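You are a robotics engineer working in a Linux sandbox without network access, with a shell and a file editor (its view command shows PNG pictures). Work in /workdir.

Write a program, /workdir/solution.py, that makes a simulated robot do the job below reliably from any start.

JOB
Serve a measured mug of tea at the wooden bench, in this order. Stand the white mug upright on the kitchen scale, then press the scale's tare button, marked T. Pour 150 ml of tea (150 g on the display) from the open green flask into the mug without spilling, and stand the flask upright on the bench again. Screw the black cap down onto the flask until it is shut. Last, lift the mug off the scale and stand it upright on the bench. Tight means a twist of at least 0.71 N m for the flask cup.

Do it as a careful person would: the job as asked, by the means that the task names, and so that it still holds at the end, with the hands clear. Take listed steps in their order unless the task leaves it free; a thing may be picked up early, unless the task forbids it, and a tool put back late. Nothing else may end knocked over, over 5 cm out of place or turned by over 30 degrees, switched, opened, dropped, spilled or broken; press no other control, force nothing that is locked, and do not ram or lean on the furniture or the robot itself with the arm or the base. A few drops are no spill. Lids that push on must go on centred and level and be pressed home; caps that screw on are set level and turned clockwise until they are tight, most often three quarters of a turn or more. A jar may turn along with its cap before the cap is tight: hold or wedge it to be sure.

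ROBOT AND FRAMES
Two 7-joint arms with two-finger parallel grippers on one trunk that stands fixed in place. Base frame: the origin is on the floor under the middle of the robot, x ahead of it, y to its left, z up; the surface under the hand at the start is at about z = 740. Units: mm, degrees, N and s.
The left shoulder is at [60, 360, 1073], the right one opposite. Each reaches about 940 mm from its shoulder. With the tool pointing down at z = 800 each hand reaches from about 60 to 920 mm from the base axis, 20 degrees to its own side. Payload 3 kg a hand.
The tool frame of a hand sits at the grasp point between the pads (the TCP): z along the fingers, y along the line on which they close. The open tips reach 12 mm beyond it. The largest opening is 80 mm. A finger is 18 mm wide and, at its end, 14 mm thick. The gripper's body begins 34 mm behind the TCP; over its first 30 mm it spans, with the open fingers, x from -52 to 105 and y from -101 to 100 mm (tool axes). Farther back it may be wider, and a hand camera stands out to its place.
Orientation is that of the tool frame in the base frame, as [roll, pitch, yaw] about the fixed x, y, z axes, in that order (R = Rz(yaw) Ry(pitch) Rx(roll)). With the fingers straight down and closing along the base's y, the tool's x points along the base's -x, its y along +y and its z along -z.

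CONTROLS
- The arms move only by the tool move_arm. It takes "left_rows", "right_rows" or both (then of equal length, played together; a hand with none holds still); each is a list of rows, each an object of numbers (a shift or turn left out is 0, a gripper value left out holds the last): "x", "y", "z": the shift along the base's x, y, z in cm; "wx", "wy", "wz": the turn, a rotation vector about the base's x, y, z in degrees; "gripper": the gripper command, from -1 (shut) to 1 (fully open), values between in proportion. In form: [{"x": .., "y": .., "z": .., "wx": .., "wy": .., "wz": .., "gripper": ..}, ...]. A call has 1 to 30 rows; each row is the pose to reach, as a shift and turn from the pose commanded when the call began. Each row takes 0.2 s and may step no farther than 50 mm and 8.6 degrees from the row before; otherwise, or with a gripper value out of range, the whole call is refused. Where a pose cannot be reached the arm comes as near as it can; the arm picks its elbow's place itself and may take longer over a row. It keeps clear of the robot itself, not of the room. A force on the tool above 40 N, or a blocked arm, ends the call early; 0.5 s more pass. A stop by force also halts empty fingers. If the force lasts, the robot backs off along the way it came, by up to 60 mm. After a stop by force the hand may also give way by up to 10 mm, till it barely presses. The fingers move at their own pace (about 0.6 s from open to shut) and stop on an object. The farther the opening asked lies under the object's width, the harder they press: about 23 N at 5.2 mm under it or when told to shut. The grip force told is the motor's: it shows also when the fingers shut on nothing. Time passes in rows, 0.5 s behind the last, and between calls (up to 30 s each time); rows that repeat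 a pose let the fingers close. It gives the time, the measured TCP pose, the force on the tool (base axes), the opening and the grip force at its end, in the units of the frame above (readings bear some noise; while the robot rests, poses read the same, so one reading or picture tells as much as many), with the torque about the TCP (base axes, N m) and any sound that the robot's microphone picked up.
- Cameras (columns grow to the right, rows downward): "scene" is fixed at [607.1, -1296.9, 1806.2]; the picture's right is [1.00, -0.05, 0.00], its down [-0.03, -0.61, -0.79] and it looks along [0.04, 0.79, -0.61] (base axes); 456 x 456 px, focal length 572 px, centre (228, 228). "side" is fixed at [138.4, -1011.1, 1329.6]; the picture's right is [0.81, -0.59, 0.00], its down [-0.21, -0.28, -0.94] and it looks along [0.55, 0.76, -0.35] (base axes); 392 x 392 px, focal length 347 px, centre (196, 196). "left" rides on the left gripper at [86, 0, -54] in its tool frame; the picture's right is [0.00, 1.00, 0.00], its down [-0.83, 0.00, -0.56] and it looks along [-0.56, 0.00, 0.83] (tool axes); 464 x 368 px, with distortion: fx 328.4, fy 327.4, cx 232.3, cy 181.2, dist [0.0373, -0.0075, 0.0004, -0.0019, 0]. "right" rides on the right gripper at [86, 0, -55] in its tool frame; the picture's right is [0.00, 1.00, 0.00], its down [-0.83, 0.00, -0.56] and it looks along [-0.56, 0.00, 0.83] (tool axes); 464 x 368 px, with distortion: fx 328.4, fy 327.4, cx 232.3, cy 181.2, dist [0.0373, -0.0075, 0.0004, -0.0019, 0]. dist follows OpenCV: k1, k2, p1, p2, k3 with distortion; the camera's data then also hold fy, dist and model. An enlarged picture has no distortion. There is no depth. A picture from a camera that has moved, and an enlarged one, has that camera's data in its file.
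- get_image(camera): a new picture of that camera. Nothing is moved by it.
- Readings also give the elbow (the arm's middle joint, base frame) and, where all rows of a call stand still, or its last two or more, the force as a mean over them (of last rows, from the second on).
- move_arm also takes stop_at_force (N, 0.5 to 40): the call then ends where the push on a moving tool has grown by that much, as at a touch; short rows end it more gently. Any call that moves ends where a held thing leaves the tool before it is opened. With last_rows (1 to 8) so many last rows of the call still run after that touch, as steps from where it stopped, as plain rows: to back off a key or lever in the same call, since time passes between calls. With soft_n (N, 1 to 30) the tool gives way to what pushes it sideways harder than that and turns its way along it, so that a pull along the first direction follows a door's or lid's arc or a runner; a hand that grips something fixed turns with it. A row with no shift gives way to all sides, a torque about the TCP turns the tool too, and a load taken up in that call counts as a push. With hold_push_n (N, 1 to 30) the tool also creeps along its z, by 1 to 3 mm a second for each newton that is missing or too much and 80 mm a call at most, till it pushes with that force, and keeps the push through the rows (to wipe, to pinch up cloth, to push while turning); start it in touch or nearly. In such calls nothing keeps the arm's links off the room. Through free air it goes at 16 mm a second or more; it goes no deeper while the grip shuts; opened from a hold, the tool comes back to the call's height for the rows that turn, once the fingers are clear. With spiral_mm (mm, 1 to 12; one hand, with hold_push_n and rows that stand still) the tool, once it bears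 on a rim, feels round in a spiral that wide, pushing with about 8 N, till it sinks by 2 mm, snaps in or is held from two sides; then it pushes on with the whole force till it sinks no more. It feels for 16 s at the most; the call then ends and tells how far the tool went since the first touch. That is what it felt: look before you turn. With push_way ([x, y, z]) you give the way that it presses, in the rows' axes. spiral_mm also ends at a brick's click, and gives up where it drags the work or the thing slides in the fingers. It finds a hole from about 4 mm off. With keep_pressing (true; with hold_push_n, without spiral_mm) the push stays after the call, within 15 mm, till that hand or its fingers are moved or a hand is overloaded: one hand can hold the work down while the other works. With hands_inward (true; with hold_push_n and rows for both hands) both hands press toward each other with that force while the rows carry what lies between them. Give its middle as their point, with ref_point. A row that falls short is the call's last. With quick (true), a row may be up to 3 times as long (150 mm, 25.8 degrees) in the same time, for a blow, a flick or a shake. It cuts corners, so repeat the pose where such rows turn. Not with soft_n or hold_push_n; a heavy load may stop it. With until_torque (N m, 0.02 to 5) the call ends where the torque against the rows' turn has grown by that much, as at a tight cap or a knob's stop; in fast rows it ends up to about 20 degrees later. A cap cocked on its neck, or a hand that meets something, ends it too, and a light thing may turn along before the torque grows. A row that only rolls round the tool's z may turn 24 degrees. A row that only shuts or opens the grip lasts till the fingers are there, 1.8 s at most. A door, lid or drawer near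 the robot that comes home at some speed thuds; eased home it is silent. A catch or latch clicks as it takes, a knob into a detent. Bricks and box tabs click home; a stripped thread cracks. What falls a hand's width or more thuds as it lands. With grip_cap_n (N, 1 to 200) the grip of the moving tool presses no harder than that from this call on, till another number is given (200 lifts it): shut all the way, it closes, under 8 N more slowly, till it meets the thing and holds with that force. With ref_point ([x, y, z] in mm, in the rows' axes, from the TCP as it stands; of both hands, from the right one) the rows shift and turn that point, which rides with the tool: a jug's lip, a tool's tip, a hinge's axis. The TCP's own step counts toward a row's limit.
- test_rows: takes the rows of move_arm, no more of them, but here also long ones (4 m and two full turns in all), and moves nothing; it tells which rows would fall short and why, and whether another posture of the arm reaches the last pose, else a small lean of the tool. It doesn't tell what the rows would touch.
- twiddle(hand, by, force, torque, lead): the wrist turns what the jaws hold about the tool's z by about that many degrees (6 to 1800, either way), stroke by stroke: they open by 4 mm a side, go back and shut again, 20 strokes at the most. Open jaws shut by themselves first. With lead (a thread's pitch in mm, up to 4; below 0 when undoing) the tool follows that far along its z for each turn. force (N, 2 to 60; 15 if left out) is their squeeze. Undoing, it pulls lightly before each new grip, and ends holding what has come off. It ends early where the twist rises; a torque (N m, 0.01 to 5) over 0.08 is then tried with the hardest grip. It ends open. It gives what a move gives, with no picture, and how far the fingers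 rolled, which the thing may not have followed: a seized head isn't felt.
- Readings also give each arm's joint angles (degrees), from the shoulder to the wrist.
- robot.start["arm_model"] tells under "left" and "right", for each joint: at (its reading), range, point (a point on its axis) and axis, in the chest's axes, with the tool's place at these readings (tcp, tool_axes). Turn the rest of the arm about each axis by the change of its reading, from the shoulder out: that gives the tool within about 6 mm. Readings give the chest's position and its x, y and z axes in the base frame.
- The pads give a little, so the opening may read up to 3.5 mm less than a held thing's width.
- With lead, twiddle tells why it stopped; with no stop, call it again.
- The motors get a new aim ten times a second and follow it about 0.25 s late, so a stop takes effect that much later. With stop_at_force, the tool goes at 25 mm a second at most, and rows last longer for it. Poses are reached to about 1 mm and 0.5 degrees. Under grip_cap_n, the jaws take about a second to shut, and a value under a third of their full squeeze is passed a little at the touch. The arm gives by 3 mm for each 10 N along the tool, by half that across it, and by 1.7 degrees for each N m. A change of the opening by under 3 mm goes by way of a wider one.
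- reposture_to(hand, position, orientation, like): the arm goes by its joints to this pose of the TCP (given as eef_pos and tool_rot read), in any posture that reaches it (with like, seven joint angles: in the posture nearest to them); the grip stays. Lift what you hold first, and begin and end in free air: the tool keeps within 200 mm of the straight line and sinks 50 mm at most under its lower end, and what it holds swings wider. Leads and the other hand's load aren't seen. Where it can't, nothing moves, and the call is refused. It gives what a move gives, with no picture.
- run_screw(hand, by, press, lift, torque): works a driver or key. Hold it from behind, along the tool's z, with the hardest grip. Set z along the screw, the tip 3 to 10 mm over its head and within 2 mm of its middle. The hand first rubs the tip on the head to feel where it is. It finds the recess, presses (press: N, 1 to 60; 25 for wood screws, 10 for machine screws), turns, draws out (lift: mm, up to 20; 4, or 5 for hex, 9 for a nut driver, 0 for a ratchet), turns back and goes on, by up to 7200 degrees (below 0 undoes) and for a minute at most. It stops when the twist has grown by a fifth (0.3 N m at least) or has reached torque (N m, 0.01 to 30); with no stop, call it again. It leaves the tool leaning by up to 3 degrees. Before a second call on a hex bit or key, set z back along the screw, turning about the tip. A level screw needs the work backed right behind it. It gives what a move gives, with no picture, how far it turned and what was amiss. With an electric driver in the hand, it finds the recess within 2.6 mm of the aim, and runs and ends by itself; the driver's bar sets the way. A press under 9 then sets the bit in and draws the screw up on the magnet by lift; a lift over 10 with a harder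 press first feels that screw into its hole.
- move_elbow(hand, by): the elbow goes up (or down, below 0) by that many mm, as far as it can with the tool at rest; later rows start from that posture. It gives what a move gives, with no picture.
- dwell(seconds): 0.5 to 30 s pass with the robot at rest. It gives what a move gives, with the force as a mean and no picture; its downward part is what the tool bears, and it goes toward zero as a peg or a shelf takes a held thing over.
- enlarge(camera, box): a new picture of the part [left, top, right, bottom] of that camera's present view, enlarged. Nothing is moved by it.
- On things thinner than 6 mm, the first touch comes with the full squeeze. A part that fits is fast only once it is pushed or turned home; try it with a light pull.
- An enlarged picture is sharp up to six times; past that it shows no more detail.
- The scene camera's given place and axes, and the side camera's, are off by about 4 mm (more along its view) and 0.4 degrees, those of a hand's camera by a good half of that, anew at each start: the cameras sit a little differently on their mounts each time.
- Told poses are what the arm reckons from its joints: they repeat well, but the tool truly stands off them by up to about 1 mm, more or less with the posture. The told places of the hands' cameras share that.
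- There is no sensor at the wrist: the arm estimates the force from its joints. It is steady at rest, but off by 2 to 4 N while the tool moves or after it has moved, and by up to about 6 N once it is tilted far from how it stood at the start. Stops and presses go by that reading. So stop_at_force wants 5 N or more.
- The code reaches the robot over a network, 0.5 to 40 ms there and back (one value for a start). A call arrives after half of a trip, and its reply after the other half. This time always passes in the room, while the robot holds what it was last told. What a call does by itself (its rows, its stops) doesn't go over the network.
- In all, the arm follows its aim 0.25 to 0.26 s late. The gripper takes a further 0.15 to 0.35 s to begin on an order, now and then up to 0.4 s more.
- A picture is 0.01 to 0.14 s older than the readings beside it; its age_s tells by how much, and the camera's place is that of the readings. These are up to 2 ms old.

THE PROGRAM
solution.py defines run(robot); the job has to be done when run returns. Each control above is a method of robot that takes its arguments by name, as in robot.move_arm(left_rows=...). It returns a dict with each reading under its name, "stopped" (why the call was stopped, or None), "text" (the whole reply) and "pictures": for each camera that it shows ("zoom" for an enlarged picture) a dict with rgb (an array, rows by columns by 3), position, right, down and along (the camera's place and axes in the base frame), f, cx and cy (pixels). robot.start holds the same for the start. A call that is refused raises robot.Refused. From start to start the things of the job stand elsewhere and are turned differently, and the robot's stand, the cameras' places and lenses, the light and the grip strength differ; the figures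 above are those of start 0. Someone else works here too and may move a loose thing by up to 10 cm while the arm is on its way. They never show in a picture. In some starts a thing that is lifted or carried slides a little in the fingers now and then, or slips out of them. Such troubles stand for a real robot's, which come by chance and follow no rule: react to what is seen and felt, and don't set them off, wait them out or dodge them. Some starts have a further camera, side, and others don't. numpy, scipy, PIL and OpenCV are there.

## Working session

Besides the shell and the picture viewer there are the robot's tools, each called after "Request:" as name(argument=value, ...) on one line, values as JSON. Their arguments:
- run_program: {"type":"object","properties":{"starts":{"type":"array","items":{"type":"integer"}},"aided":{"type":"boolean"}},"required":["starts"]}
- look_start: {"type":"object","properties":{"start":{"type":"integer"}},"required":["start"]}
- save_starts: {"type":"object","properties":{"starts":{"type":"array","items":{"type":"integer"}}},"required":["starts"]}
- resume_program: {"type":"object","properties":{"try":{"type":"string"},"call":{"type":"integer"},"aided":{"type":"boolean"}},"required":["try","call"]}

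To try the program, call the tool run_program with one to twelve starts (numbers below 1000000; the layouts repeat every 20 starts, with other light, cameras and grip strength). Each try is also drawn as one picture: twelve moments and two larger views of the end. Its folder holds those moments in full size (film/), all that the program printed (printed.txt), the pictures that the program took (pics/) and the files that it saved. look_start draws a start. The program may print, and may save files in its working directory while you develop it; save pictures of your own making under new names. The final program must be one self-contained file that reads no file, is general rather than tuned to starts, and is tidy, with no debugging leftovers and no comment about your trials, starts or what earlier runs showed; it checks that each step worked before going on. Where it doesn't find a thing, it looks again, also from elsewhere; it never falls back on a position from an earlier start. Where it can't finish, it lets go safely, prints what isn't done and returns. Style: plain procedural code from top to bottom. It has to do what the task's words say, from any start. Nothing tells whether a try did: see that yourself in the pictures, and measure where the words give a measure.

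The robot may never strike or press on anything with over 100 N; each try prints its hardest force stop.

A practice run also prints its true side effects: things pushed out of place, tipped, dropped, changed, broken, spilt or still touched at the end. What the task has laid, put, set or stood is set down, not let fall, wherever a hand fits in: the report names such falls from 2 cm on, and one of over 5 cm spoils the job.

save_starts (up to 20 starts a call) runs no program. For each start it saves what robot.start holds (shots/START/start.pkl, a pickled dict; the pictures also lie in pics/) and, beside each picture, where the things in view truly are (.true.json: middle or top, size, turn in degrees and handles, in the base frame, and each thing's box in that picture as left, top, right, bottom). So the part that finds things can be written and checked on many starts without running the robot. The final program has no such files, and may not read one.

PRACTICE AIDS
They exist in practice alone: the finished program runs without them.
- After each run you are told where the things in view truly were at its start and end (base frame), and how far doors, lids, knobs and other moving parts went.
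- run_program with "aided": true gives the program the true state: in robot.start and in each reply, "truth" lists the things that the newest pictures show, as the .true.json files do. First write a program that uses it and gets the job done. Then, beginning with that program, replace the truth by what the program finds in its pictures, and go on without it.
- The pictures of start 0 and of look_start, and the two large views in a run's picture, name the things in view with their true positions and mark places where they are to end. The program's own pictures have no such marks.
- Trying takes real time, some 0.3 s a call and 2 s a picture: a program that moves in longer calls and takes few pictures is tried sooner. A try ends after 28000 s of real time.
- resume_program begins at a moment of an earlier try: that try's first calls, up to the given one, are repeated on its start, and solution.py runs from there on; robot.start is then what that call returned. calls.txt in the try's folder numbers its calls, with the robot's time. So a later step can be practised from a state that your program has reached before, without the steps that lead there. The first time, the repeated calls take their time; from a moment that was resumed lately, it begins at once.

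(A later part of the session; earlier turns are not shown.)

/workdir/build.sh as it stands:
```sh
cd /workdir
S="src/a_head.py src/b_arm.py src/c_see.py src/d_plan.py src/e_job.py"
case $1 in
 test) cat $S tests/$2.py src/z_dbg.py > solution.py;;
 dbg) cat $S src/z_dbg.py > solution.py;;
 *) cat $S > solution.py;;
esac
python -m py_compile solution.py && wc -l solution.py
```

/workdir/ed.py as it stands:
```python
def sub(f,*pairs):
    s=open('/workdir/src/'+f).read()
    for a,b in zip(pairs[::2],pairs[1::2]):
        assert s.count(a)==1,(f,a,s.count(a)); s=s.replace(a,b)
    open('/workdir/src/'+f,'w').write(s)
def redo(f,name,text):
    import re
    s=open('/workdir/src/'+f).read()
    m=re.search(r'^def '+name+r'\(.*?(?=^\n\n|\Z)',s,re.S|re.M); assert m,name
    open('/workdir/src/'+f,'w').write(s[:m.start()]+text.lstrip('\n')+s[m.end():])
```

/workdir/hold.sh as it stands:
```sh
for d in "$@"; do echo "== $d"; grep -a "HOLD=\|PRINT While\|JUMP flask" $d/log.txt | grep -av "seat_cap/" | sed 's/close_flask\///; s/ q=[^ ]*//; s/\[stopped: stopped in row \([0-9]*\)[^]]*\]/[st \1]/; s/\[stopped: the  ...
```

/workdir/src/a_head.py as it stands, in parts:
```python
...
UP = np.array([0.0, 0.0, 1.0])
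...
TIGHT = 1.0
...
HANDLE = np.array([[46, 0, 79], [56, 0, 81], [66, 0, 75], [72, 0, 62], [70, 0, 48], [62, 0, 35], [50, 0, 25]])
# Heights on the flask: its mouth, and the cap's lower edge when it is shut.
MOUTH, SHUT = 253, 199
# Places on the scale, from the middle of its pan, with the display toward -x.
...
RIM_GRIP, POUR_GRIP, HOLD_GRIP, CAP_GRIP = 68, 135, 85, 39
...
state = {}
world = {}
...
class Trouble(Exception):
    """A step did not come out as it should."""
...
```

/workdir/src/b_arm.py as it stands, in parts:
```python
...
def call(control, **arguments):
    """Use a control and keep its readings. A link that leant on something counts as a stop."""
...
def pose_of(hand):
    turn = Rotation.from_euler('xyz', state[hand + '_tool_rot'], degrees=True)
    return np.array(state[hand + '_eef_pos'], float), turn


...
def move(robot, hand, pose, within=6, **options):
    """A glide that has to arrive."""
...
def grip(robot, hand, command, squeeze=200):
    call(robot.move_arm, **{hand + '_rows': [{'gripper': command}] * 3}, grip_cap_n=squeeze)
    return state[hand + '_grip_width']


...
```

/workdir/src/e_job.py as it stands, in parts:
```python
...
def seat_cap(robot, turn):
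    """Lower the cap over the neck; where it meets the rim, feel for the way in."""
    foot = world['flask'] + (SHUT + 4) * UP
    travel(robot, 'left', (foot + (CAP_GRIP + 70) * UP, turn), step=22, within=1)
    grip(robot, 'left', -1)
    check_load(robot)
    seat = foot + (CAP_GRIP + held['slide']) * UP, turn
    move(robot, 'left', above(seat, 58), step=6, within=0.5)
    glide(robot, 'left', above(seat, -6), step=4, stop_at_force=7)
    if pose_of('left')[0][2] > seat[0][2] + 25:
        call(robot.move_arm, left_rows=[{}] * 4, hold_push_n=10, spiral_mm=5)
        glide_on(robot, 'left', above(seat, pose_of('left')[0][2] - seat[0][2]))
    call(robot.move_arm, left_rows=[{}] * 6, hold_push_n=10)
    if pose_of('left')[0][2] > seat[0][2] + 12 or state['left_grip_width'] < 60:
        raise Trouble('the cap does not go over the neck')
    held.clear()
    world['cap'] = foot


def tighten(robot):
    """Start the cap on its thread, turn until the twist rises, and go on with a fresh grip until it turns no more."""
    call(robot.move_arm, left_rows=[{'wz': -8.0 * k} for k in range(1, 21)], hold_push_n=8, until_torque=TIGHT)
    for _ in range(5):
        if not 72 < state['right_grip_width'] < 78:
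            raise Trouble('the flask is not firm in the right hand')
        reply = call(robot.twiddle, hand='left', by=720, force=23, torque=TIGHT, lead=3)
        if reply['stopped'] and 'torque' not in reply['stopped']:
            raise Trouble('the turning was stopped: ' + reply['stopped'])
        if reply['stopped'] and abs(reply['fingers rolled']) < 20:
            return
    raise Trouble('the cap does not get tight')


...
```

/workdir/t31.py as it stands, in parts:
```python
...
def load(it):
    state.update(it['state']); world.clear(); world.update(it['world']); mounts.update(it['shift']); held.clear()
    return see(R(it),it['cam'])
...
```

```bash
cd /workdir; sh hold.sh runs/029_* | cut -c1-150
```

```text
== runs/029_start100
43 83s grip_flask/take/grip r p=578,61,825 F=4,5,-4 w=74.6 HOLD=2,-0 w74.6 fy115.0 t0 cy90.0 cz773.0 Tz=0.03/-0.55
69 124s tighten l p=584,60,980 F=-4,2,8 w=72.8 HOLD=3,1 w74.6 fy116.0 t0 cy-93.0 cz974.0 Tz=0.07/-0.46
70 149s tighten l p=582,60,979 F=-1,-1,0 w=80.1 [tq] [196.0] [strokes: 3] HOLD=3,-0 w74.4 fy110.0 t0 cy64.0 cz972.0 Tz=-0.03/-0.49
71 160s tighten l p=582,60,980 F=0,1,0 w=80.1 [tq] [1.0] [strokes: 2] HOLD=4,0 w74.4 fy110.0 t0 cy61.0 cz972.0 Tz=0.02/-0.58
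== runs/029_start102
44 88s grip_flask/take/grip r p=739,42,825 F=-3,0,-0 w=74.1 HOLD=3,-1 w74.1 fy138.0 t0 cy90.0 cz773.0 Tz=-0.17/0.06
70 131s tighten l p=740,43,980 F=1,-3,8 w=72.8 HOLD=3,-0 w74.1 fy138.0 t0 cy-38.0 cz974.0 Tz=0.03/-0.01
71 156s tighten l p=741,41,980 F=0,-0,0 w=80.0 [tq] [187.0] [strokes: 3] HOLD=3,-0 w74.1 fy137.0 t0 cy120.0 cz972.0 Tz=0.01/0.14
72 167s tighten l p=741,41,981 F=-0,0,-0 w=80.0 [tq] [1.0] [strokes: 2] HOLD=3,-0 w74.1 fy137.0 t0 cy120.0 cz972.0 Tz=-0.07/0.01
== runs/029_start104
41 84s grip_flask/take/grip r p=678,58,825 F=0,-1,-2 w=74.5 HOLD=3,1 w74.5 fy-121.0 t0 cy90.0 cz773.0 Tz=-0.08/0.49
65 124s tighten l p=680,57,981 F=0,4,6 w=72.2 HOLD=3,1 w74.5 fy-121.0 t0 cy-105.0 cz974.0 Tz=0.17/0.33
66 148s tighten l p=680,58,979 F=1,0,1 w=80.1 [tq] [188.0] [strokes: 3] HOLD=3,1 w74.2 fy-127.0 t0 cy48.0 cz972.0 Tz=0.07/0.40
67 159s tighten l p=680,58,980 F=1,0,-1 w=80.1 [tq] [1.0] [strokes: 2] HOLD=3,0 w74.2 fy-127.0 t0 cy48.0 cz972.0 Tz=0.10/0.67
== runs/029_start110
44 84s grip_flask/take/grip r p=598,99,825 F=-0,1,-2 w=72.9 HOLD=3,0 w72.9 fy-24.0 t0 cy90.0 cz773.0 Tz=0.13/0.32
66 126s tighten l p=603,98,980 F=-4,1,6 w=73.2 HOLD=4,0 w72.9 fy-25.0 t0 cy-94.0 cz974.0 Tz=0.17/-0.04
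67 160s tighten l p=602,98,981 F=-0,-0,1 w=73.4 [stopped: the arm has no room for the strokes] [68.0] [strokes: 6] HOLD=4,0 w72.9 fy-25.0 t0 cy-161.0 
PRINT While trying to screw the cap on: the turning was stopped: the arm has no room for the strokes.
90 205s grip_flask/take/grip r p=598,99,825 F=-5,-1,-0 w=72.9 HOLD=4,-0 w72.9 fy-25.0 t0 cy-161.0 cz973.0 Tz=0.11/0.44
96 216s tighten l p=602,99,978 F=1,0,0 w=72.9 [st 17] [stopped in row 17 (left hand): the torque grew by the amount asked; the commanded pose is now t
97 228s tighten l p=602,98,978 F=-0,-0,0 w=79.9 [tq] [9.0] [strokes: 2] HOLD=4,-0 w72.9 fy-28.0 t0 cy68.0 cz972.0 Tz=0.15/0.51
== runs/029_start111
45 87s grip_flask/take/grip r p=538,100,825 F=-1,2,-2 w=73.8 HOLD=3,0 w73.8 fy-79.0 t0 cy90.0 cz773.0 Tz=0.07/-0.12
72 129s tighten l p=541,99,980 F=-2,5,8 w=72.9 HOLD=4,-0 w73.6 fy-79.0 t0 cy-92.0 cz974.0 Tz=0.04/0.10
73 153s tighten l p=542,100,980 F=-2,0,1 w=80.0 [tq] [168.0] [strokes: 3] HOLD=4,0 w73.6 fy-79.0 t0 cy72.0 cz972.0 Tz=0.13/0.05
74 165s tighten l p=542,100,980 F=-1,2,1 w=80.0 [tq] [1.0] [strokes: 2] HOLD=4,-1 w73.6 fy-78.0 t0 cy68.0 cz972.0 Tz=0.00/0.10
== runs/029_start119
45 89s grip_flask/take/grip r p=476,60,825 F=-4,4,-4 w=73.3 HOLD=4,-0 w73.3 fy105.0 t0 cy90.0 cz773.0 Tz=-0.08/0.25
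67 129s tighten l p=480,61,981 F=3,-5,6 w=73.3 HOLD=3,-0 w73.3 fy106.0 t0 cy-81.0 cz974.0 Tz=-0.04/0.09
68 152s tighten l p=480,60,980 F=1,-0,-1 w=80.2 [tq] [169.0] [strokes: 3] HOLD=3,0 w73.0 fy107.0 t0 cy86.0 cz972.0 Tz=0.08/0.19
69 172s tighten l p=480,60,981 F=2,-2,-0 w=80.2 [tq] [1.0] [strokes: 2] HOLD=4,-0 w73.0 fy108.0 t0 cy83.0 cz972.0 Tz=-0.15/0.17
```

```bash
cd /workdir; for d in runs/029_* runs/025_start114; do echo $d; grep -a "tighten\|seat_cap l" $d/log.txt | sed 's/.*close_flask\///; s/ F=.* q=/ q=/; s/ \[stopped[^]]*\]//; s/HOLD.*//; s/IN=.*//' | cut -c1-120 | tail -n 6; done; python - <<'E'
import pickle
S=pickle.load(open('/workdir/shots/0/start.pkl','rb')); print(S['arm_model']['left']['range'])
E
```

```text
runs/029_start100
seat_cap/seat_cap l p=581,60,982 q=16,15,14,113,-4,53,3 
seat_cap/seat_cap l p=583,60,982 q=16,16,14,112,-4,53,2 
seat_cap/seat_cap l p=584,60,982 q=16,15,14,112,-4,53,3 
tighten l p=584,60,980 q=-2,18,34,112,-13,53,-151 
tighten l p=582,60,979 q=0,17,32,113,-11,53,-133 [fingers rolled: 196.0] [strokes: 3] 
tighten l p=582,60,980 q=-0,17,32,113,-11,53,-138 [fingers rolled: 1.0] [strokes: 2] 
runs/029_start102
seat_cap/seat_cap l p=742,41,982 q=18,44,10,67,-7,70,3 
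seat_cap/seat_cap l p=740,42,982 q=18,43,10,69,-7,69,3 
seat_cap/seat_cap l p=740,42,982 q=18,43,10,69,-7,69,3 
tighten l p=740,43,980 q=3,48,34,68,-27,72,-148 
tighten l p=741,41,980 q=6,46,29,68,-23,70,-130 [fingers rolled: 187.0] [strokes: 3] 
tighten l p=741,41,981 q=6,46,29,68,-23,70,-133 [fingers rolled: 1.0] [strokes: 2] 
runs/029_start104
seat_cap/seat_cap l p=681,58,982 q=16,30,12,90,-7,61,4 
seat_cap/seat_cap l p=680,57,982 q=16,30,12,90,-7,61,4 
seat_cap/seat_cap l p=681,57,982 q=16,30,12,90,-7,61,4 
tighten l p=680,57,981 q=-4,36,38,89,-24,64,-146 
tighten l p=680,58,979 q=0,34,32,90,-20,62,-124 [fingers rolled: 188.0] [strokes: 3] 
tighten l p=680,58,980 q=-1,34,33,90,-20,62,-128 [fingers rolled: 1.0] [strokes: 2] 
runs/029_start110
seat_cap/seat_cap l p=603,98,982 q=16,15,11,112,-4,53,2 
seat_cap/seat_cap l p=604,98,982 q=16,15,11,112,-4,53,2 
tighten l p=603,98,980 q=-3,17,30,113,-10,53,-153 
tighten l p=602,98,981 q=-41,81,98,107,-78,95,-210 [fingers rolled: 68.0] [strokes: 6] 
tighten l p=602,99,978 q=-1,17,28,113,-10,53,-122 [stopped in row 17 (left hand): the torque grew by the amount asked; t
tighten l p=602,98,978 q=-2,17,30,113,-11,53,-132 [fingers rolled: 9.0] [strokes: 2] 
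runs/029_start111
seat_cap/seat_cap l p=542,100,982 q=14,6,14,125,-2,49,2 
seat_cap/seat_cap l p=542,99,982 q=14,6,14,125,-2,49,2 
seat_cap/seat_cap l p=542,98,982 q=14,6,14,124,-2,49,2 
tighten l p=541,99,980 q=5,7,24,125,-4,49,-157 
tighten l p=542,100,980 q=6,7,22,125,-3,49,-132 [fingers rolled: 168.0] [strokes: 3] 
tighten l p=542,100,980 q=6,7,22,125,-3,49,-136 [fingers rolled: 1.0] [strokes: 2] 
runs/029_start119
seat_cap/seat_cap l p=480,60,983 q=20,2,16,130,-0,49,0 
seat_cap/seat_cap l p=479,62,983 q=20,1,16,131,0,48,0 
seat_cap/seat_cap l p=480,61,983 q=20,1,16,131,-0,48,0 
tighten l p=480,61,981 q=18,1,18,132,-0,47,-160 
tighten l p=480,60,980 q=17,1,18,132,-1,46,-161 [fingers rolled: 169.0] [strokes: 3] 
tighten l p=480,60,981 q=19,1,17,132,-1,47,14 [fingers rolled: 1.0] [strokes: 2] 
runs/025_start114
seat_cap l p=541,59,982 q=17,10,16,121,-3,50,2 
seat_cap l p=541,59,982 q=17,10,16,121,-3,50,2 
tighten l p=540,59,981 q=20,9,13,121,-3,50,38
tighten l p=539,58,980 q=7,10,26,121,-6,50,-116
tighten l p=539,60,979 q=-42,57,89,116,-60,76,-47 [fingers rolled: 205.0] [strokes: 9]
tighten l p=539,60,980 q=-42,56,89,116,-60,76,-52 [fingers rolled: 1.0] [strokes: 2]
[[-164.0, 164.0], [-99.0, 99.0], [-164.0, 164.0], [6.0, 174.0], [-164.0, 164.0], [-33.0, 179.0], [-209.0, 119.0]]
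```

```bash
cd /workdir && python - <<'E'
from ed import *
redo('e_job.py','tighten','''
def tighten(robot, turn):
    """Press and turn the cap down its thread in long strokes, then twist it until it turns no more."""
    stroke = [{'wz': -7.0 * k} for k in range(1, 21)]
    for _ in range(2):
        grip(robot, 'left', -1)
        stopped = call(robot.move_arm, left_rows=stroke, hold_push_n=8, until_torque=0.7 * TIGHT)['stopped']
        grip(robot, 'left', 1)
        move(robot, 'left', (np.r_[world['flask'][:2], pose_of('left')[0][2]], turn))
        if stopped:
            break
    for _ in range(5):
        if not 72 < state['right_grip_width'] < 78:
            raise Trouble('the flask is not firm in the right hand')
        reply = call(robot.twiddle, hand='left', by=720, force=23, torque=TIGHT, lead=3)
        if reply['stopped'] and 'torque' not in reply['stopped']:
            raise Trouble('the turning was stopped: ' + reply['stopped'])
        if reply['stopped'] and abs(reply['fingers rolled']) < 20:
            return
    raise Trouble('the cap does not get tight')
''')
sub('e_job.py',"    tighten(robot)\n","    tighten(robot, turn)\n")
E
sh build.sh test caponly
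```

```text
1386 solution.py
```

Request:
run_program(starts=[100,102,106,110,114,119], aided=true)

```text
start 100: the program ran to its end; ended at 174 s after 86 calls; force stops 0; side effects: none; picture: runs/030_start100/film.png
truly, at the start (base frame, mm): mug middle [518.0, -269.0, 787.0], turned -147.0 degrees; kitchen scale pan top [798.0, -2.0, 758.0], turned -90.0 degrees; kitchen scale tare button middle [694.0, -57.0, 759.0], slid to -0.0 (shut 0.0, open 2.0); vacuum flask middle [779.0, 238.0, 866.0], turned 141.0 degrees; side bench top [740.0, 0.0, 740.0], turned 90.0 degrees; flask cup middle [620.0, 300.0, 773.0], turned 90.0 degrees
truly, at the end (base frame, mm): mug middle [518.0, -269.0, 787.0], turned -147.0 degrees; kitchen scale pan top [798.0, -2.0, 758.0], turned -90.0 degrees; kitchen scale tare button middle [694.0, -57.0, 759.0], slid to -0.0 (shut 0.0, open 2.0); vacuum flask middle [580.0, 59.0, 866.0], turned 111.0 degrees; side bench top [740.0, 0.0, 740.0], turned 90.0 degrees; flask cup middle [580.0, 59.0, 972.0], turned 61.0 degrees
truly, parts that move: kitchen scale tare button slides from 0 (shut) to 2 (open) mm: -0 at the start, -0 to -0 on the way, -0 at the end
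Done: 0 g of tea served, flask shut.

start 102: the program ran to its end; ended at 245 s after 124 calls; force stops 0; side effects: none; picture: runs/030_start102/film.png
truly, at the start (base frame, mm): mug middle [634.0, -425.0, 787.0], turned -111.0 degrees; kitchen scale pan top [607.0, -100.0, 758.0], turned -90.0 degrees; kitchen scale tare button middle [503.0, -155.0, 759.0], slid to -0.0 (shut 0.0, open 2.0); vacuum flask middle [563.0, 118.0, 866.0], turned 141.0 degrees; side bench top [740.0, -50.0, 740.0], turned 90.0 degrees; flask cup middle [620.0, 250.0, 773.0], turned 90.0 degrees
truly, at the end (base frame, mm): mug middle [634.0, -425.0, 787.0], turned -111.0 degrees; kitchen scale pan top [607.0, -100.0, 758.0], turned -90.0 degrees; kitchen scale tare button middle [503.0, -155.0, 759.0], slid to -0.0 (shut 0.0, open 2.0); vacuum flask middle [742.0, 43.0, 866.0], turned 137.0 degrees; side bench top [740.0, -50.0, 740.0], turned 90.0 degrees; flask cup middle [742.0, 43.0, 972.0], turned 128.0 degrees
truly, parts that move: kitchen scale tare button slides from 0 (shut) to 2 (open) mm: -0 at the start, -0 to -0 on the way, -0 at the end
While trying to screw the cap on: the cap has slid in the fingers.
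Done: 0 g of tea served, flask shut.

start 106: the program ran to its end; ended at 186 s after 90 calls; force stops 0; side effects: none; picture: runs/030_start106/film.png
truly, at the start (base frame, mm): mug middle [514.0, -222.0, 787.0], turned -127.0 degrees; kitchen scale pan top [739.0, -150.0, 758.0], turned -90.0 degrees; kitchen scale tare button middle [635.0, -205.0, 759.0], slid to -0.0 (shut 0.0, open 2.0); vacuum flask middle [688.0, 50.0, 866.0], turned -159.0 degrees; side bench top [540.0, -100.0, 740.0], turned 90.0 degrees; flask cup middle [420.0, 200.0, 773.0], turned 90.0 degrees
truly, at the end (base frame, mm): mug middle [514.0, -222.0, 787.0], turned -127.0 degrees; kitchen scale pan top [739.0, -150.0, 758.0], turned -90.0 degrees; kitchen scale tare button middle [635.0, -205.0, 759.0], slid to -0.0 (shut 0.0, open 2.0); vacuum flask middle [681.0, -4.0, 866.0], turned -172.0 degrees; side bench top [540.0, -100.0, 740.0], turned 90.0 degrees; flask cup middle [681.0, -4.0, 972.0], turned 109.0 degrees
truly, parts that move: kitchen scale tare button slides from 0 (shut) to 2 (open) mm: -0 at the start, -0 to -0 on the way, -0 at the end
Done: 0 g of tea served, flask shut.

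start 110: the program ran to its end; ended at 213 s after 105 calls; force stops 0; side effects: none; picture: runs/030_start110/film.png
truly, at the start (base frame, mm): mug middle [700.0, -450.0, 787.0], turned -136.0 degrees; kitchen scale pan top [798.0, -42.0, 758.0], turned -90.0 degrees; kitchen scale tare button middle [694.0, -97.0, 759.0], slid to -0.0 (shut 0.0, open 2.0); vacuum flask middle [639.0, 132.0, 866.0], turned -15.0 degrees; side bench top [740.0, 50.0, 740.0], turned 90.0 degrees; flask cup middle [620.0, 350.0, 773.0], turned 90.0 degrees
truly, at the end (base frame, mm): mug middle [700.0, -450.0, 787.0], turned -136.0 degrees; kitchen scale pan top [798.0, -42.0, 758.0], turned -90.0 degrees; kitchen scale tare button middle [694.0, -97.0, 759.0], slid to -0.0 (shut 0.0, open 2.0); vacuum flask middle [601.0, 99.0, 866.0], turned -25.0 degrees; side bench top [740.0, 50.0, 740.0], turned 90.0 degrees; flask cup middle [601.0, 99.0, 972.0], turned 64.0 degrees
truly, parts that move: kitchen scale tare button slides from 0 (shut) to 2 (open) mm: -0 at the start, -0 to -0 on the way, -0 at the end
While trying to pour the tea: the flask has slid in the fingers.
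Done: 0 g of tea served, flask shut.

start 114: the program ran to its end; ended at 177 s after 86 calls; force stops 0; side effects: none; picture: runs/030_start114/film.png
truly, at the start (base frame, mm): mug middle [513.0, -402.0, 787.0], turned 33.0 degrees; kitchen scale pan top [636.0, -100.0, 758.0], turned -90.0 degrees; kitchen scale tare button middle [532.0, -155.0, 759.0], slid to -0.0 (shut 0.0, open 2.0); vacuum flask middle [489.0, 259.0, 866.0], turned 133.0 degrees; side bench top [740.0, -50.0, 740.0], turned 90.0 degrees; flask cup middle [620.0, 250.0, 773.0], turned 90.0 degrees
truly, at the end (base frame, mm): mug middle [513.0, -402.0, 787.0], turned 33.0 degrees; kitchen scale pan top [636.0, -100.0, 758.0], turned -90.0 degrees; kitchen scale tare button middle [532.0, -155.0, 759.0], slid to -0.0 (shut 0.0, open 2.0); vacuum flask middle [540.0, 61.0, 866.0], turned 95.0 degrees; side bench top [740.0, -50.0, 740.0], turned 90.0 degrees; flask cup middle [540.0, 61.0, 972.0], turned 74.0 degrees
truly, parts that move: kitchen scale tare button slides from 0 (shut) to 2 (open) mm: -0 at the start, -0 to -0 on the way, -0 at the end
Done: 0 g of tea served, flask shut.

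start 119: the program ran to its end; ended at 184 s after 87 calls; force stops 0; side effects: none; picture: runs/030_start119/film.png
truly, at the start (base frame, mm): mug middle [717.0, -351.0, 787.0], turned -68.0 degrees; kitchen scale pan top [686.0, -50.0, 758.0], turned -90.0 degrees; kitchen scale tare button middle [582.0, -105.0, 759.0], slid to -0.0 (shut 0.0, open 2.0); vacuum flask middle [545.0, 385.0, 866.0], turned 154.0 degrees; side bench top [540.0, 0.0, 740.0], turned 90.0 degrees; kitchen scale middle [668.0, -50.0, 749.0], turned -90.0 degrees; flask cup middle [420.0, 300.0, 773.0], turned 90.0 degrees
truly, at the end (base frame, mm): mug middle [717.0, -351.0, 787.0], turned -68.0 degrees; kitchen scale pan top [686.0, -50.0, 758.0], turned -90.0 degrees; kitchen scale tare button middle [582.0, -105.0, 759.0], slid to -0.0 (shut 0.0, open 2.0); vacuum flask middle [500.0, 80.0, 866.0], turned 102.0 degrees; side bench top [540.0, 0.0, 740.0], turned 90.0 degrees; flask cup middle [500.0, 80.0, 972.0], turned 91.0 degrees
truly, parts that move: kitchen scale tare button slides from 0 (shut) to 2 (open) mm: -0 at the start, -0 to -0 on the way, -0 at the end
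Done: 0 g of tea served, flask shut.
```

```bash
cd /workdir; for d in runs/030_*; do echo $d; grep -a "tighten\|since the first\|JUMP" $d/log.txt | grep -av "tighten/grip" | sed 's/.*close_flask\///; s/ \[stopped: the twist[^]]*\]/ [tq]/; s/fingers rolled: //; s/IN=.*//' | cut -c1-190; done
```

```text
runs/030_start100
tighten l p=580,60,980 F=1,1,7 w=72.8 q=1,17,31,114,-11,52,-132 HOLD=3,1 w74.6 fy116.0 t0 cy-73.0 cz974.0 Tz=0.05/-0.60
tighten/move l p=580,60,976 F=1,2,-0 w=80.1 q=17,15,14,114,-5,52,3 HOLD=3,-0 w74.6 fy117.0 t0 cy-73.0 cz974.0 Tz=0.05/-0.46
tighten l p=580,60,975 F=-0,4,7 w=73.3 q=0,17,31,114,-11,52,-132 HOLD=2,0 w74.6 fy116.0 t0 cy147.0 cz973.0 Tz=0.00/-0.51
tighten/move l p=579,60,972 F=0,-1,0 w=80.1 q=17,15,14,114,-5,51,3 HOLD=3,-0 w74.6 fy117.0 t0 cy147.0 cz973.0 Tz=-0.03/-0.40
tighten l p=581,60,972 F=0,-0,0 w=80.1 q=6,17,26,114,-9,52,-91 [tq] [85.0] [strokes: 3] HOLD=3,0 w74.4 fy110.0 t0 cy60.0 cz972.0 Tz=-0.08/-0.48
tighten l p=581,61,972 F=-0,-0,1 w=80.1 q=5,17,26,114,-9,52,-97 [tq] [1.0] [strokes: 2] HOLD=4,0 w74.1 fy110.0 t0 cy60.0 cz972.0 Tz=-0.13/-0.36
runs/030_start102
tighten l p=742,41,980 F=-1,-2,6 w=72.8 q=6,47,31,67,-23,72,-130 HOLD=2,-0 w74.4 fy135.0 t0 cy-17.0 cz974.0 Tz=-0.06/-0.19
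tighten/move l p=741,43,976 F=-0,-0,0 w=80.0 q=20,43,8,69,-6,68,3 HOLD=2,-0 w74.4 fy135.0 t0 cy-17.0 cz974.0 Tz=-0.11/0.02
tighten l p=742,42,975 F=2,-2,8 w=73.2 q=6,47,30,68,-23,71,-130 HOLD=2,0 w74.4 fy135.0 t0 cy-156.0 cz973.0 Tz=-0.12/0.06
tighten/move l p=742,40,973 F=-1,-2,4 w=80.0 q=20,44,7,68,-5,68,2 HOLD=3,-0 w74.4 fy136.0 t0 cy-63.0 cz974.0 Tz=-0.04/-0.01
tighten l p=742,41,971 F=0,-1,-0 w=80.0 q=9,46,25,67,-18,70,-104 [tq] [156.0] [strokes: 3] HOLD=2,0 w74.4 fy136.0 t0 cy129.0 cz972.0 Tz=-0.02/0.07
tighten l p=742,41,972 F=-0,-1,-1 w=80.0 q=9,46,25,68,-19,70,-109 [tq] [1.0] [strokes: 2] HOLD=2,0 w74.4 fy136.0 t0 cy127.0 cz972.0 Tz=-0.03/-0.11
runs/030_start106
tighten l p=682,-2,980 F=0,2,7 w=73.2 q=4,41,36,80,-25,67,-127 HOLD=3,-1 w73.6 fy-168.0 t0 cy-26.0 cz974.0 Tz=0.08/0.11
tighten/move l p=680,-0,976 F=0,2,0 w=80.0 q=21,36,12,82,-8,63,4 HOLD=3,-1 w73.6 fy-168.0 t0 cy-26.0 cz974.0 Tz=0.05/0.14
tighten l p=682,-0,974 F=2,0,7 w=72.6 q=4,41,35,81,-24,66,-128 HOLD=3,-1 w73.6 fy-168.0 t1 cy-166.0 cz973.0 Tz=0.01/0.14
tighten/move l p=679,-2,973 F=-0,1,6 w=80.0 q=22,36,12,82,-8,62,4 HOLD=4,-0 w73.6 fy-168.0 t0 cy-56.0 cz974.0 Tz=0.00/0.26
tighten l p=681,-1,972 F=-1,1,0 w=80.0 q=6,40,32,81,-22,65,-121 [tq] [163.0] [strokes: 3] HOLD=4,-0 w74.2 fy-173.0 t0 cy112.0 cz972.0 Tz=-0.11/0.17
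tighten l p=681,-2,972 F=-2,2,0 w=80.0 q=5,41,34,80,-23,66,-131 [tq] [1.0] [strokes: 2] HOLD=4,-0 w74.2 fy-173.0 t0 cy109.0 cz972.0 Tz=0.02/0.29
runs/030_start110
tighten l p=602,99,981 F=1,-2,6 w=73.2 q=-1,16,28,113,-10,52,-134 HOLD=3,-0 w72.9 fy-24.0 t0 cy-75.0 cz974.0 Tz=0.10/0.34
tighten/move l p=600,99,977 F=-0,-2,1 w=79.9 q=14,15,12,114,-3,52,2 HOLD=4,-0 w72.9 fy-24.0 t0 cy-75.0 cz974.0 Tz=0.06/0.35
tighten l p=602,99,976 F=2,-2,9 w=72.1 q=-1,17,28,113,-11,52,-133 HOLD=3,-0 w72.9 fy-24.0 t0 cy145.0 cz973.0 Tz=0.24/0.16
tighten/move l p=600,99,972 F=0,-1,-0 w=79.9 q=15,15,12,114,-4,51,3 HOLD=4,-0 w72.9 fy-24.0 t0 cy146.0 cz973.0 Tz=0.08/0.27
tighten l p=602,99,972 F=-0,-0,1 w=79.9 q=4,16,23,114,-8,51,-95 [tq] [85.0] [strokes: 3] HOLD=3,-0 w72.9 fy-25.0 t0 cy64.0 cz972.0 Tz=0.07/0.16
tighten l p=602,100,973 F=0,-0,1 w=79.9 q=3,17,24,114,-9,52,-102 [tq] [1.0] [strokes: 2] HOLD=3,0 w72.9 fy-25.0 t0 cy64.0 cz972.0 Tz=0.09/0.31
runs/030_start114
tighten l p=541,59,980 F=0,2,6 w=71.8 q=5,10,28,121,-6,50,-135 HOLD=2,-0 w74.4 fy94.0 t0 cy-71.0 cz974.0 Tz=0.14/0.19
tighten/move l p=540,60,977 F=0,2,-1 w=80.0 q=16,10,16,121,-4,50,2 HOLD=2,-0 w74.4 fy94.0 t0 cy-71.0 cz974.0 Tz=-0.05/0.13
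tighten l p=541,59,976 F=1,2,7 w=73.3 q=4,11,28,121,-7,49,-135 HOLD=2,-0 w74.4 fy94.0 t0 cy149.0 cz973.0 Tz=0.13/0.29
tighten/move l p=538,60,972 F=0,1,1 w=80.0 q=16,10,16,122,-4,48,3 HOLD=2,-0 w74.4 fy94.0 t0 cy160.0 cz973.0 Tz=0.04/0.22
tighten l p=540,61,972 F=0,0,-1 w=80.0 q=9,11,24,121,-6,49,-87 [tq] [84.0] [strokes: 3] HOLD=3,-0 w74.3 fy96.0 t0 cy77.0 cz972.0 Tz=0.02/0.19
tighten l p=540,60,972 F=0,1,-0 w=80.0 q=8,11,25,121,-6,49,-96 [tq] [1.0] [strokes: 2] HOLD=3,0 w74.3 fy95.0 t0 cy74.0 cz972.0 Tz=-0.03/0.25
runs/030_start119
tighten l p=502,80,981 F=-1,-2,6 w=71.4 q=14,3,18,130,-1,48,-139 HOLD=4,0 w73.0 fy108.0 t0 cy-42.0 cz975.0 Tz=0.07/0.12
tighten/move l p=502,81,977 F=1,-2,0 w=80.2 q=18,3,15,130,-1,47,0 HOLD=4,0 w73.0 fy109.0 t0 cy-42.0 cz974.0 Tz=-0.05/0.14
tighten l p=502,80,976 F=-2,-3,5 w=73.3 q=14,3,19,130,-1,47,-139 HOLD=5,0 w73.0 fy108.0 t0 cy178.0 cz973.0 Tz=0.14/0.15
tighten/move l p=502,82,973 F=1,-1,0 w=80.2 q=17,3,15,131,-1,46,0 HOLD=4,0 w73.0 fy108.0 t0 cy178.0 cz973.0 Tz=0.09/0.29
tighten l p=501,80,974 F=2,-1,-0 w=80.2 q=14,3,18,130,-1,47,-102 [tq] [90.0] [strokes: 3] HOLD=4,0 w73.3 fy104.0 t0 cy93.0 cz972.0 Tz=0.05/0.28
tighten l p=502,81,974 F=2,-2,1 w=80.2 q=14,3,18,130,-2,47,-111 [tq] [1.0] [strokes: 2] HOLD=3,0 w73.7 fy102.0 t0 cy91.0 cz972.0 Tz=0.02/0.27
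```

```bash
cd /workdir && python - <<'E'
from ed import *
sub('e_job.py',"(np.r_[world['flask'][:2], pose_of('left')[0][2]], turn))","(world['flask'] + (LOOSE + CAP_GRIP) * UP, turn), within=1.5)",
"world['flask'] + (SHUT + 4) * UP","world['flask'] + LOOSE * UP")
sub('a_head.py',"""# Heights on the flask: its mouth, and the cap's lower edge when it is shut.
MOUTH, SHUT = 253, 199""","""# Heights on the flask: its mouth, and the cap's lower edge when it rests on the thread and when it is shut.
MOUTH, LOOSE, SHUT = 253, 203, 199""")
E
sh build.sh dbg
```

```text
1378 solution.py
```

Request:
run_program(starts=[124,125,126,127,128,129,130,131,122,139], aided=true)

```text
start 124: the program ran to its end; ended at 324 s after 269 calls; force stops 0; side effects: none; picture: runs/031_start124/film.png
truly, at the start (base frame, mm): mug middle [632.0, -248.0, 787.0], turned -167.0 degrees; kitchen scale pan top [848.0, -104.0, 758.0], turned -90.0 degrees; kitchen scale tare button middle [744.0, -159.0, 759.0], slid to -0.0 (shut 0.0, open 2.0); vacuum flask middle [910.0, 166.0, 866.0], turned -107.0 degrees; side bench top [790.0, 0.0, 740.0], turned 90.0 degrees; flask cup middle [670.0, 300.0, 773.0], turned 90.0 degrees
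truly, at the end (base frame, mm): mug middle [743.0, -317.0, 787.0], turned 164.0 degrees; kitchen scale pan top [848.0, -104.0, 758.0], turned -90.0 degrees; kitchen scale tare button middle [744.0, -159.0, 759.0], slid to -0.0 (shut 0.0, open 2.0); vacuum flask middle [602.0, 59.0, 866.0], turned -139.0 degrees; side bench top [790.0, 0.0, 740.0], turned 90.0 degrees; flask cup middle [602.0, 59.0, 972.0], turned 51.0 degrees
truly, parts that move: kitchen scale tare button slides from 0 (shut) to 2 (open) mm: -0 at the start, -0 to 1.5 on the way, -0 at the end
Done: 151 g of tea served, flask shut.

start 125: the program ran to its end; ended at 325 s after 280 calls; force stops 0; side effects: none; picture: runs/031_start125/film.png
truly, at the start (base frame, mm): mug middle [535.0, -341.0, 787.0], turned 52.0 degrees; kitchen scale pan top [798.0, -165.0, 758.0], turned -90.0 degrees; kitchen scale tare button middle [694.0, -220.0, 759.0], slid to -0.0 (shut 0.0, open 2.0); vacuum flask middle [507.0, 217.0, 866.0], turned 15.0 degrees; side bench top [740.0, -50.0, 740.0], turned 90.0 degrees; flask cup middle [620.0, 250.0, 773.0], turned 90.0 degrees
truly, at the end (base frame, mm): mug middle [777.0, -400.0, 787.0], turned 7.0 degrees; kitchen scale pan top [798.0, -165.0, 758.0], turned -90.0 degrees; kitchen scale tare button middle [694.0, -220.0, 759.0], slid to -0.0 (shut 0.0, open 2.0); vacuum flask middle [560.0, 18.0, 866.0], turned -20.0 degrees; side bench top [740.0, -50.0, 740.0], turned 90.0 degrees; flask cup middle [560.0, 18.0, 972.0], turned 69.0 degrees
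truly, parts that move: kitchen scale tare button slides from 0 (shut) to 2 (open) mm: -0 at the start, -0 to 1.6 on the way, -0 at the end
Done: 150 g of tea served, flask shut.

start 126: the program ran to its end; ended at 316 s after 269 calls; force stops 0; side effects: none; picture: runs/031_start126/film.png
truly, at the start (base frame, mm): mug middle [514.0, -222.0, 787.0], turned -127.0 degrees; kitchen scale pan top [739.0, -150.0, 758.0], turned -90.0 degrees; kitchen scale tare button middle [635.0, -205.0, 759.0], slid to -0.0 (shut 0.0, open 2.0); vacuum flask middle [688.0, 50.0, 866.0], turned -159.0 degrees; side bench top [540.0, -100.0, 740.0], turned 90.0 degrees; flask cup middle [420.0, 200.0, 773.0], turned 90.0 degrees
truly, at the end (base frame, mm): mug middle [663.0, -398.0, 787.0], turned 161.0 degrees; kitchen scale pan top [739.0, -150.0, 758.0], turned -90.0 degrees; kitchen scale tare button middle [635.0, -205.0, 759.0], slid to -0.0 (shut 0.0, open 2.0); vacuum flask middle [521.0, -2.0, 866.0], turned 169.0 degrees; side bench top [540.0, -100.0, 740.0], turned 90.0 degrees; flask cup middle [521.0, -2.0, 972.0], turned 92.0 degrees
truly, parts that move: kitchen scale tare button slides from 0 (shut) to 2 (open) mm: -0 at the start, -0 to 1.5 on the way, -0 at the end
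Done: 150 g of tea served, flask shut.

start 127: the program ran to its end; ended at 305 s after 265 calls; force stops 0; side effects: none; picture: runs/031_start127/film.png
truly, at the start (base frame, mm): mug middle [513.0, -250.0, 787.0], turned 135.0 degrees; kitchen scale pan top [667.0, 0.0, 758.0], turned -90.0 degrees; kitchen scale tare button middle [563.0, -55.0, 759.0], slid to -0.0 (shut 0.0, open 2.0); vacuum flask middle [574.0, 157.0, 866.0], turned -19.0 degrees; side bench top [740.0, 50.0, 740.0], turned 90.0 degrees; flask cup middle [620.0, 350.0, 773.0], turned 90.0 degrees
truly, at the end (base frame, mm): mug middle [662.0, -239.0, 787.0], turned 168.0 degrees; kitchen scale pan top [667.0, 0.0, 758.0], turned -90.0 degrees; kitchen scale tare button middle [563.0, -55.0, 759.0], slid to -0.0 (shut 0.0, open 2.0); vacuum flask middle [521.0, 158.0, 866.0], turned -20.0 degrees; side bench top [740.0, 50.0, 740.0], turned 90.0 degrees; flask cup middle [521.0, 158.0, 972.0], turned 58.0 degrees
truly, parts that move: kitchen scale tare button slides from 0 (shut) to 2 (open) mm: -0 at the start, -0 to 1.3 on the way, -0 at the end
Done: 150 g of tea served, flask shut.

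start 128: the program ran to its end; ended at 328 s after 283 calls; force stops 0; side effects: none; picture: runs/031_start128/film.png
truly, at the start (base frame, mm): mug middle [636.0, -486.0, 787.0], turned -74.0 degrees; kitchen scale pan top [798.0, -107.0, 758.0], turned -90.0 degrees; kitchen scale tare button middle [694.0, -162.0, 759.0], slid to -0.0 (shut 0.0, open 2.0); vacuum flask middle [794.0, 78.0, 866.0], turned -103.0 degrees; side bench top [740.0, 0.0, 740.0], turned 90.0 degrees; flask cup middle [620.0, 300.0, 773.0], turned 90.0 degrees
truly, at the end (base frame, mm): mug middle [777.0, -317.0, 787.0], turned 20.0 degrees; kitchen scale pan top [798.0, -107.0, 758.0], turned -90.0 degrees; kitchen scale tare button middle [694.0, -162.0, 759.0], slid to -0.0 (shut 0.0, open 2.0); vacuum flask middle [541.0, 62.0, 866.0], turned -119.0 degrees; side bench top [740.0, 0.0, 740.0], turned 90.0 degrees; flask cup middle [541.0, 62.0, 972.0], turned 62.0 degrees
truly, parts that move: kitchen scale tare button slides from 0 (shut) to 2 (open) mm: -0 at the start, -0 to 1.4 on the way, -0 at the end
While trying to stand the mug on the scale: the mug has moved by 87 mm.
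Done: 151 g of tea served, flask shut.

start 129: the program ran to its end; ended at 315 s after 272 calls; force stops 0; side effects: none; picture: runs/031_start129/film.png
truly, at the start (base frame, mm): mug middle [644.0, -428.0, 787.0], turned -10.0 degrees; kitchen scale pan top [722.0, -100.0, 758.0], turned -90.0 degrees; kitchen scale tare button middle [618.0, -155.0, 759.0], slid to -0.0 (shut 0.0, open 2.0); vacuum flask middle [656.0, 134.0, 866.0], turned -6.0 degrees; side bench top [790.0, -50.0, 740.0], turned 90.0 degrees; flask cup middle [670.0, 250.0, 773.0], turned 90.0 degrees
truly, at the end (base frame, mm): mug middle [738.0, -323.0, 787.0], turned 2.0 degrees; kitchen scale pan top [722.0, -100.0, 758.0], turned -90.0 degrees; kitchen scale tare button middle [618.0, -155.0, 759.0], slid to -0.0 (shut 0.0, open 2.0); vacuum flask middle [581.0, 63.0, 866.0], turned -36.0 degrees; side bench top [790.0, -50.0, 740.0], turned 90.0 degrees; flask cup middle [581.0, 63.0, 972.0], turned 55.0 degrees
truly, parts that move: kitchen scale tare button slides from 0 (shut) to 2 (open) mm: -0 at the start, -0 to 1.5 on the way, -0 at the end
Done: 152 g of tea served, flask shut.

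start 130: the program ran to its end; ended at 364 s after 307 calls; force stops 0; side effects: none; picture: runs/031_start130/film.png
truly, at the start (base frame, mm): mug middle [700.0, -450.0, 787.0], turned -136.0 degrees; kitchen scale pan top [798.0, -42.0, 758.0], turned -90.0 degrees; kitchen scale tare button middle [694.0, -97.0, 759.0], slid to -0.0 (shut 0.0, open 2.0); vacuum flask middle [639.0, 132.0, 866.0], turned -15.0 degrees; side bench top [740.0, 50.0, 740.0], turned 90.0 degrees; flask cup middle [620.0, 350.0, 773.0], turned 90.0 degrees
truly, at the end (base frame, mm): mug middle [745.0, -290.0, 787.0], turned -139.0 degrees; kitchen scale pan top [798.0, -42.0, 758.0], turned -90.0 degrees; kitchen scale tare button middle [694.0, -97.0, 759.0], slid to -0.0 (shut 0.0, open 2.0); vacuum flask middle [531.0, 108.0, 866.0], turned -39.0 degrees; side bench top [740.0, 50.0, 740.0], turned 90.0 degrees; flask cup middle [531.0, 108.0, 972.0], turned 61.0 degrees
truly, parts that move: kitchen scale tare button slides from 0 (shut) to 2 (open) mm: -0 at the start, -0 to 1.5 on the way, -0 at the end
While trying to pour the tea: the flask has slid in the fingers.
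Done: 149 g of tea served, flask shut.

start 131: the program ran to its end; ended at 421 s after 323 calls; force stops 0; side effects: none; picture: runs/031_start131/film.png
truly, at the start (base frame, mm): mug middle [668.0, -366.0, 787.0], turned 116.0 degrees; kitchen scale pan top [712.0, -50.0, 758.0], turned -90.0 degrees; kitchen scale tare button middle [608.0, -105.0, 759.0], slid to -0.0 (shut 0.0, open 2.0); vacuum flask middle [722.0, 329.0, 866.0], turned -33.0 degrees; side bench top [740.0, 0.0, 740.0], turned 90.0 degrees; flask cup middle [620.0, 300.0, 773.0], turned 90.0 degrees
truly, at the end (base frame, mm): mug middle [694.0, -39.0, 805.0], turned 132.0 degrees; kitchen scale pan top [712.0, -50.0, 758.0], turned -90.0 degrees; kitchen scale tare button middle [608.0, -105.0, 759.0], slid to -0.0 (shut 0.0, open 2.0); vacuum flask middle [541.0, 104.0, 866.0], turned -73.0 degrees; side bench top [740.0, 0.0, 740.0], turned 90.0 degrees
truly, parts that move: kitchen scale tare button slides from 0 (shut) to 2 (open) mm: -0 at the start, -0 to 1.4 on the way, -0 at the end
While trying to screw the cap on: the cap has slipped out of the fingers.
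While trying to screw the cap on: no room or reach to move the cap.
While trying to screw the cap on: the cap is not to be seen where it should be.
While trying to screw the cap on: the cap is not to be seen where it should be.
While trying to screw the cap on: no room or reach to move the cap.
While trying to screw the cap on: the cap is not to be seen where it should be.
While trying to screw the cap on: the cap is not to be seen where it should be.
While trying to screw the cap on: the cap is not to be seen where it should be.
While trying to screw the cap on: the cap is not to be seen where it should be.
While trying to screw the cap on: the cap is not to be seen where it should be.
Not done: screw the cap on; stand the mug on the bench.

start 122: the program ran to its end; ended at 536 s after 387 calls; force stops 0; side effects: none; picture: runs/031_start122/film.png
truly, at the start (base frame, mm): mug middle [634.0, -425.0, 787.0], turned -111.0 degrees; kitchen scale pan top [607.0, -100.0, 758.0], turned -90.0 degrees; kitchen scale tare button middle [503.0, -155.0, 759.0], slid to -0.0 (shut 0.0, open 2.0); vacuum flask middle [563.0, 118.0, 866.0], turned 141.0 degrees; side bench top [740.0, -50.0, 740.0], turned 90.0 degrees; flask cup middle [620.0, 250.0, 773.0], turned 90.0 degrees; kitchen scale middle [589.0, -100.0, 749.0], turned -90.0 degrees
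truly, at the end (base frame, mm): mug middle [656.0, -326.0, 787.0], turned -26.0 degrees; kitchen scale pan top [607.0, -100.0, 758.0], turned -90.0 degrees; kitchen scale tare button middle [503.0, -155.0, 759.0], slid to -0.0 (shut 0.0, open 2.0); vacuum flask middle [741.0, 60.0, 866.0], turned 123.0 degrees; side bench top [740.0, -50.0, 740.0], turned 90.0 degrees; flask cup middle [741.0, 60.0, 972.0], turned -89.0 degrees
truly, parts that move: kitchen scale tare button slides from 0 (shut) to 2 (open) mm: -0 at the start, -0 to 1.5 on the way, -0 at the end
While trying to screw the cap on: the cap has slipped out of the fingers.
While trying to screw the cap on: the cap has slipped out of the fingers.
Done: 150 g of tea served, flask shut.

start 139: the program ran to its end; ended at 313 s after 267 calls; force stops 0; side effects: none; picture: runs/031_start139/film.png
truly, at the start (base frame, mm): mug middle [717.0, -350.0, 787.0], turned -68.0 degrees; kitchen scale pan top [686.0, -50.0, 758.0], turned -90.0 degrees; kitchen scale tare button middle [582.0, -105.0, 759.0], slid to -0.0 (shut 0.0, open 2.0); vacuum flask middle [545.0, 385.0, 866.0], turned 154.0 degrees; side bench top [540.0, 0.0, 740.0], turned 90.0 degrees; flask cup middle [420.0, 300.0, 773.0], turned 90.0 degrees
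truly, at the end (base frame, mm): mug middle [697.0, -279.0, 787.0], turned -4.0 degrees; kitchen scale pan top [686.0, -50.0, 758.0], turned -90.0 degrees; kitchen scale tare button middle [582.0, -105.0, 759.0], slid to -0.0 (shut 0.0, open 2.0); vacuum flask middle [500.0, 99.0, 866.0], turned 107.0 degrees; side bench top [540.0, 0.0, 740.0], turned 90.0 degrees; flask cup middle [500.0, 99.0, 972.0], turned 110.0 degrees
truly, parts that move: kitchen scale tare button slides from 0 (shut) to 2 (open) mm: -0 at the start, -0 to 1.4 on the way, -0 at the end
Done: 150 g of tea served, flask shut.
```

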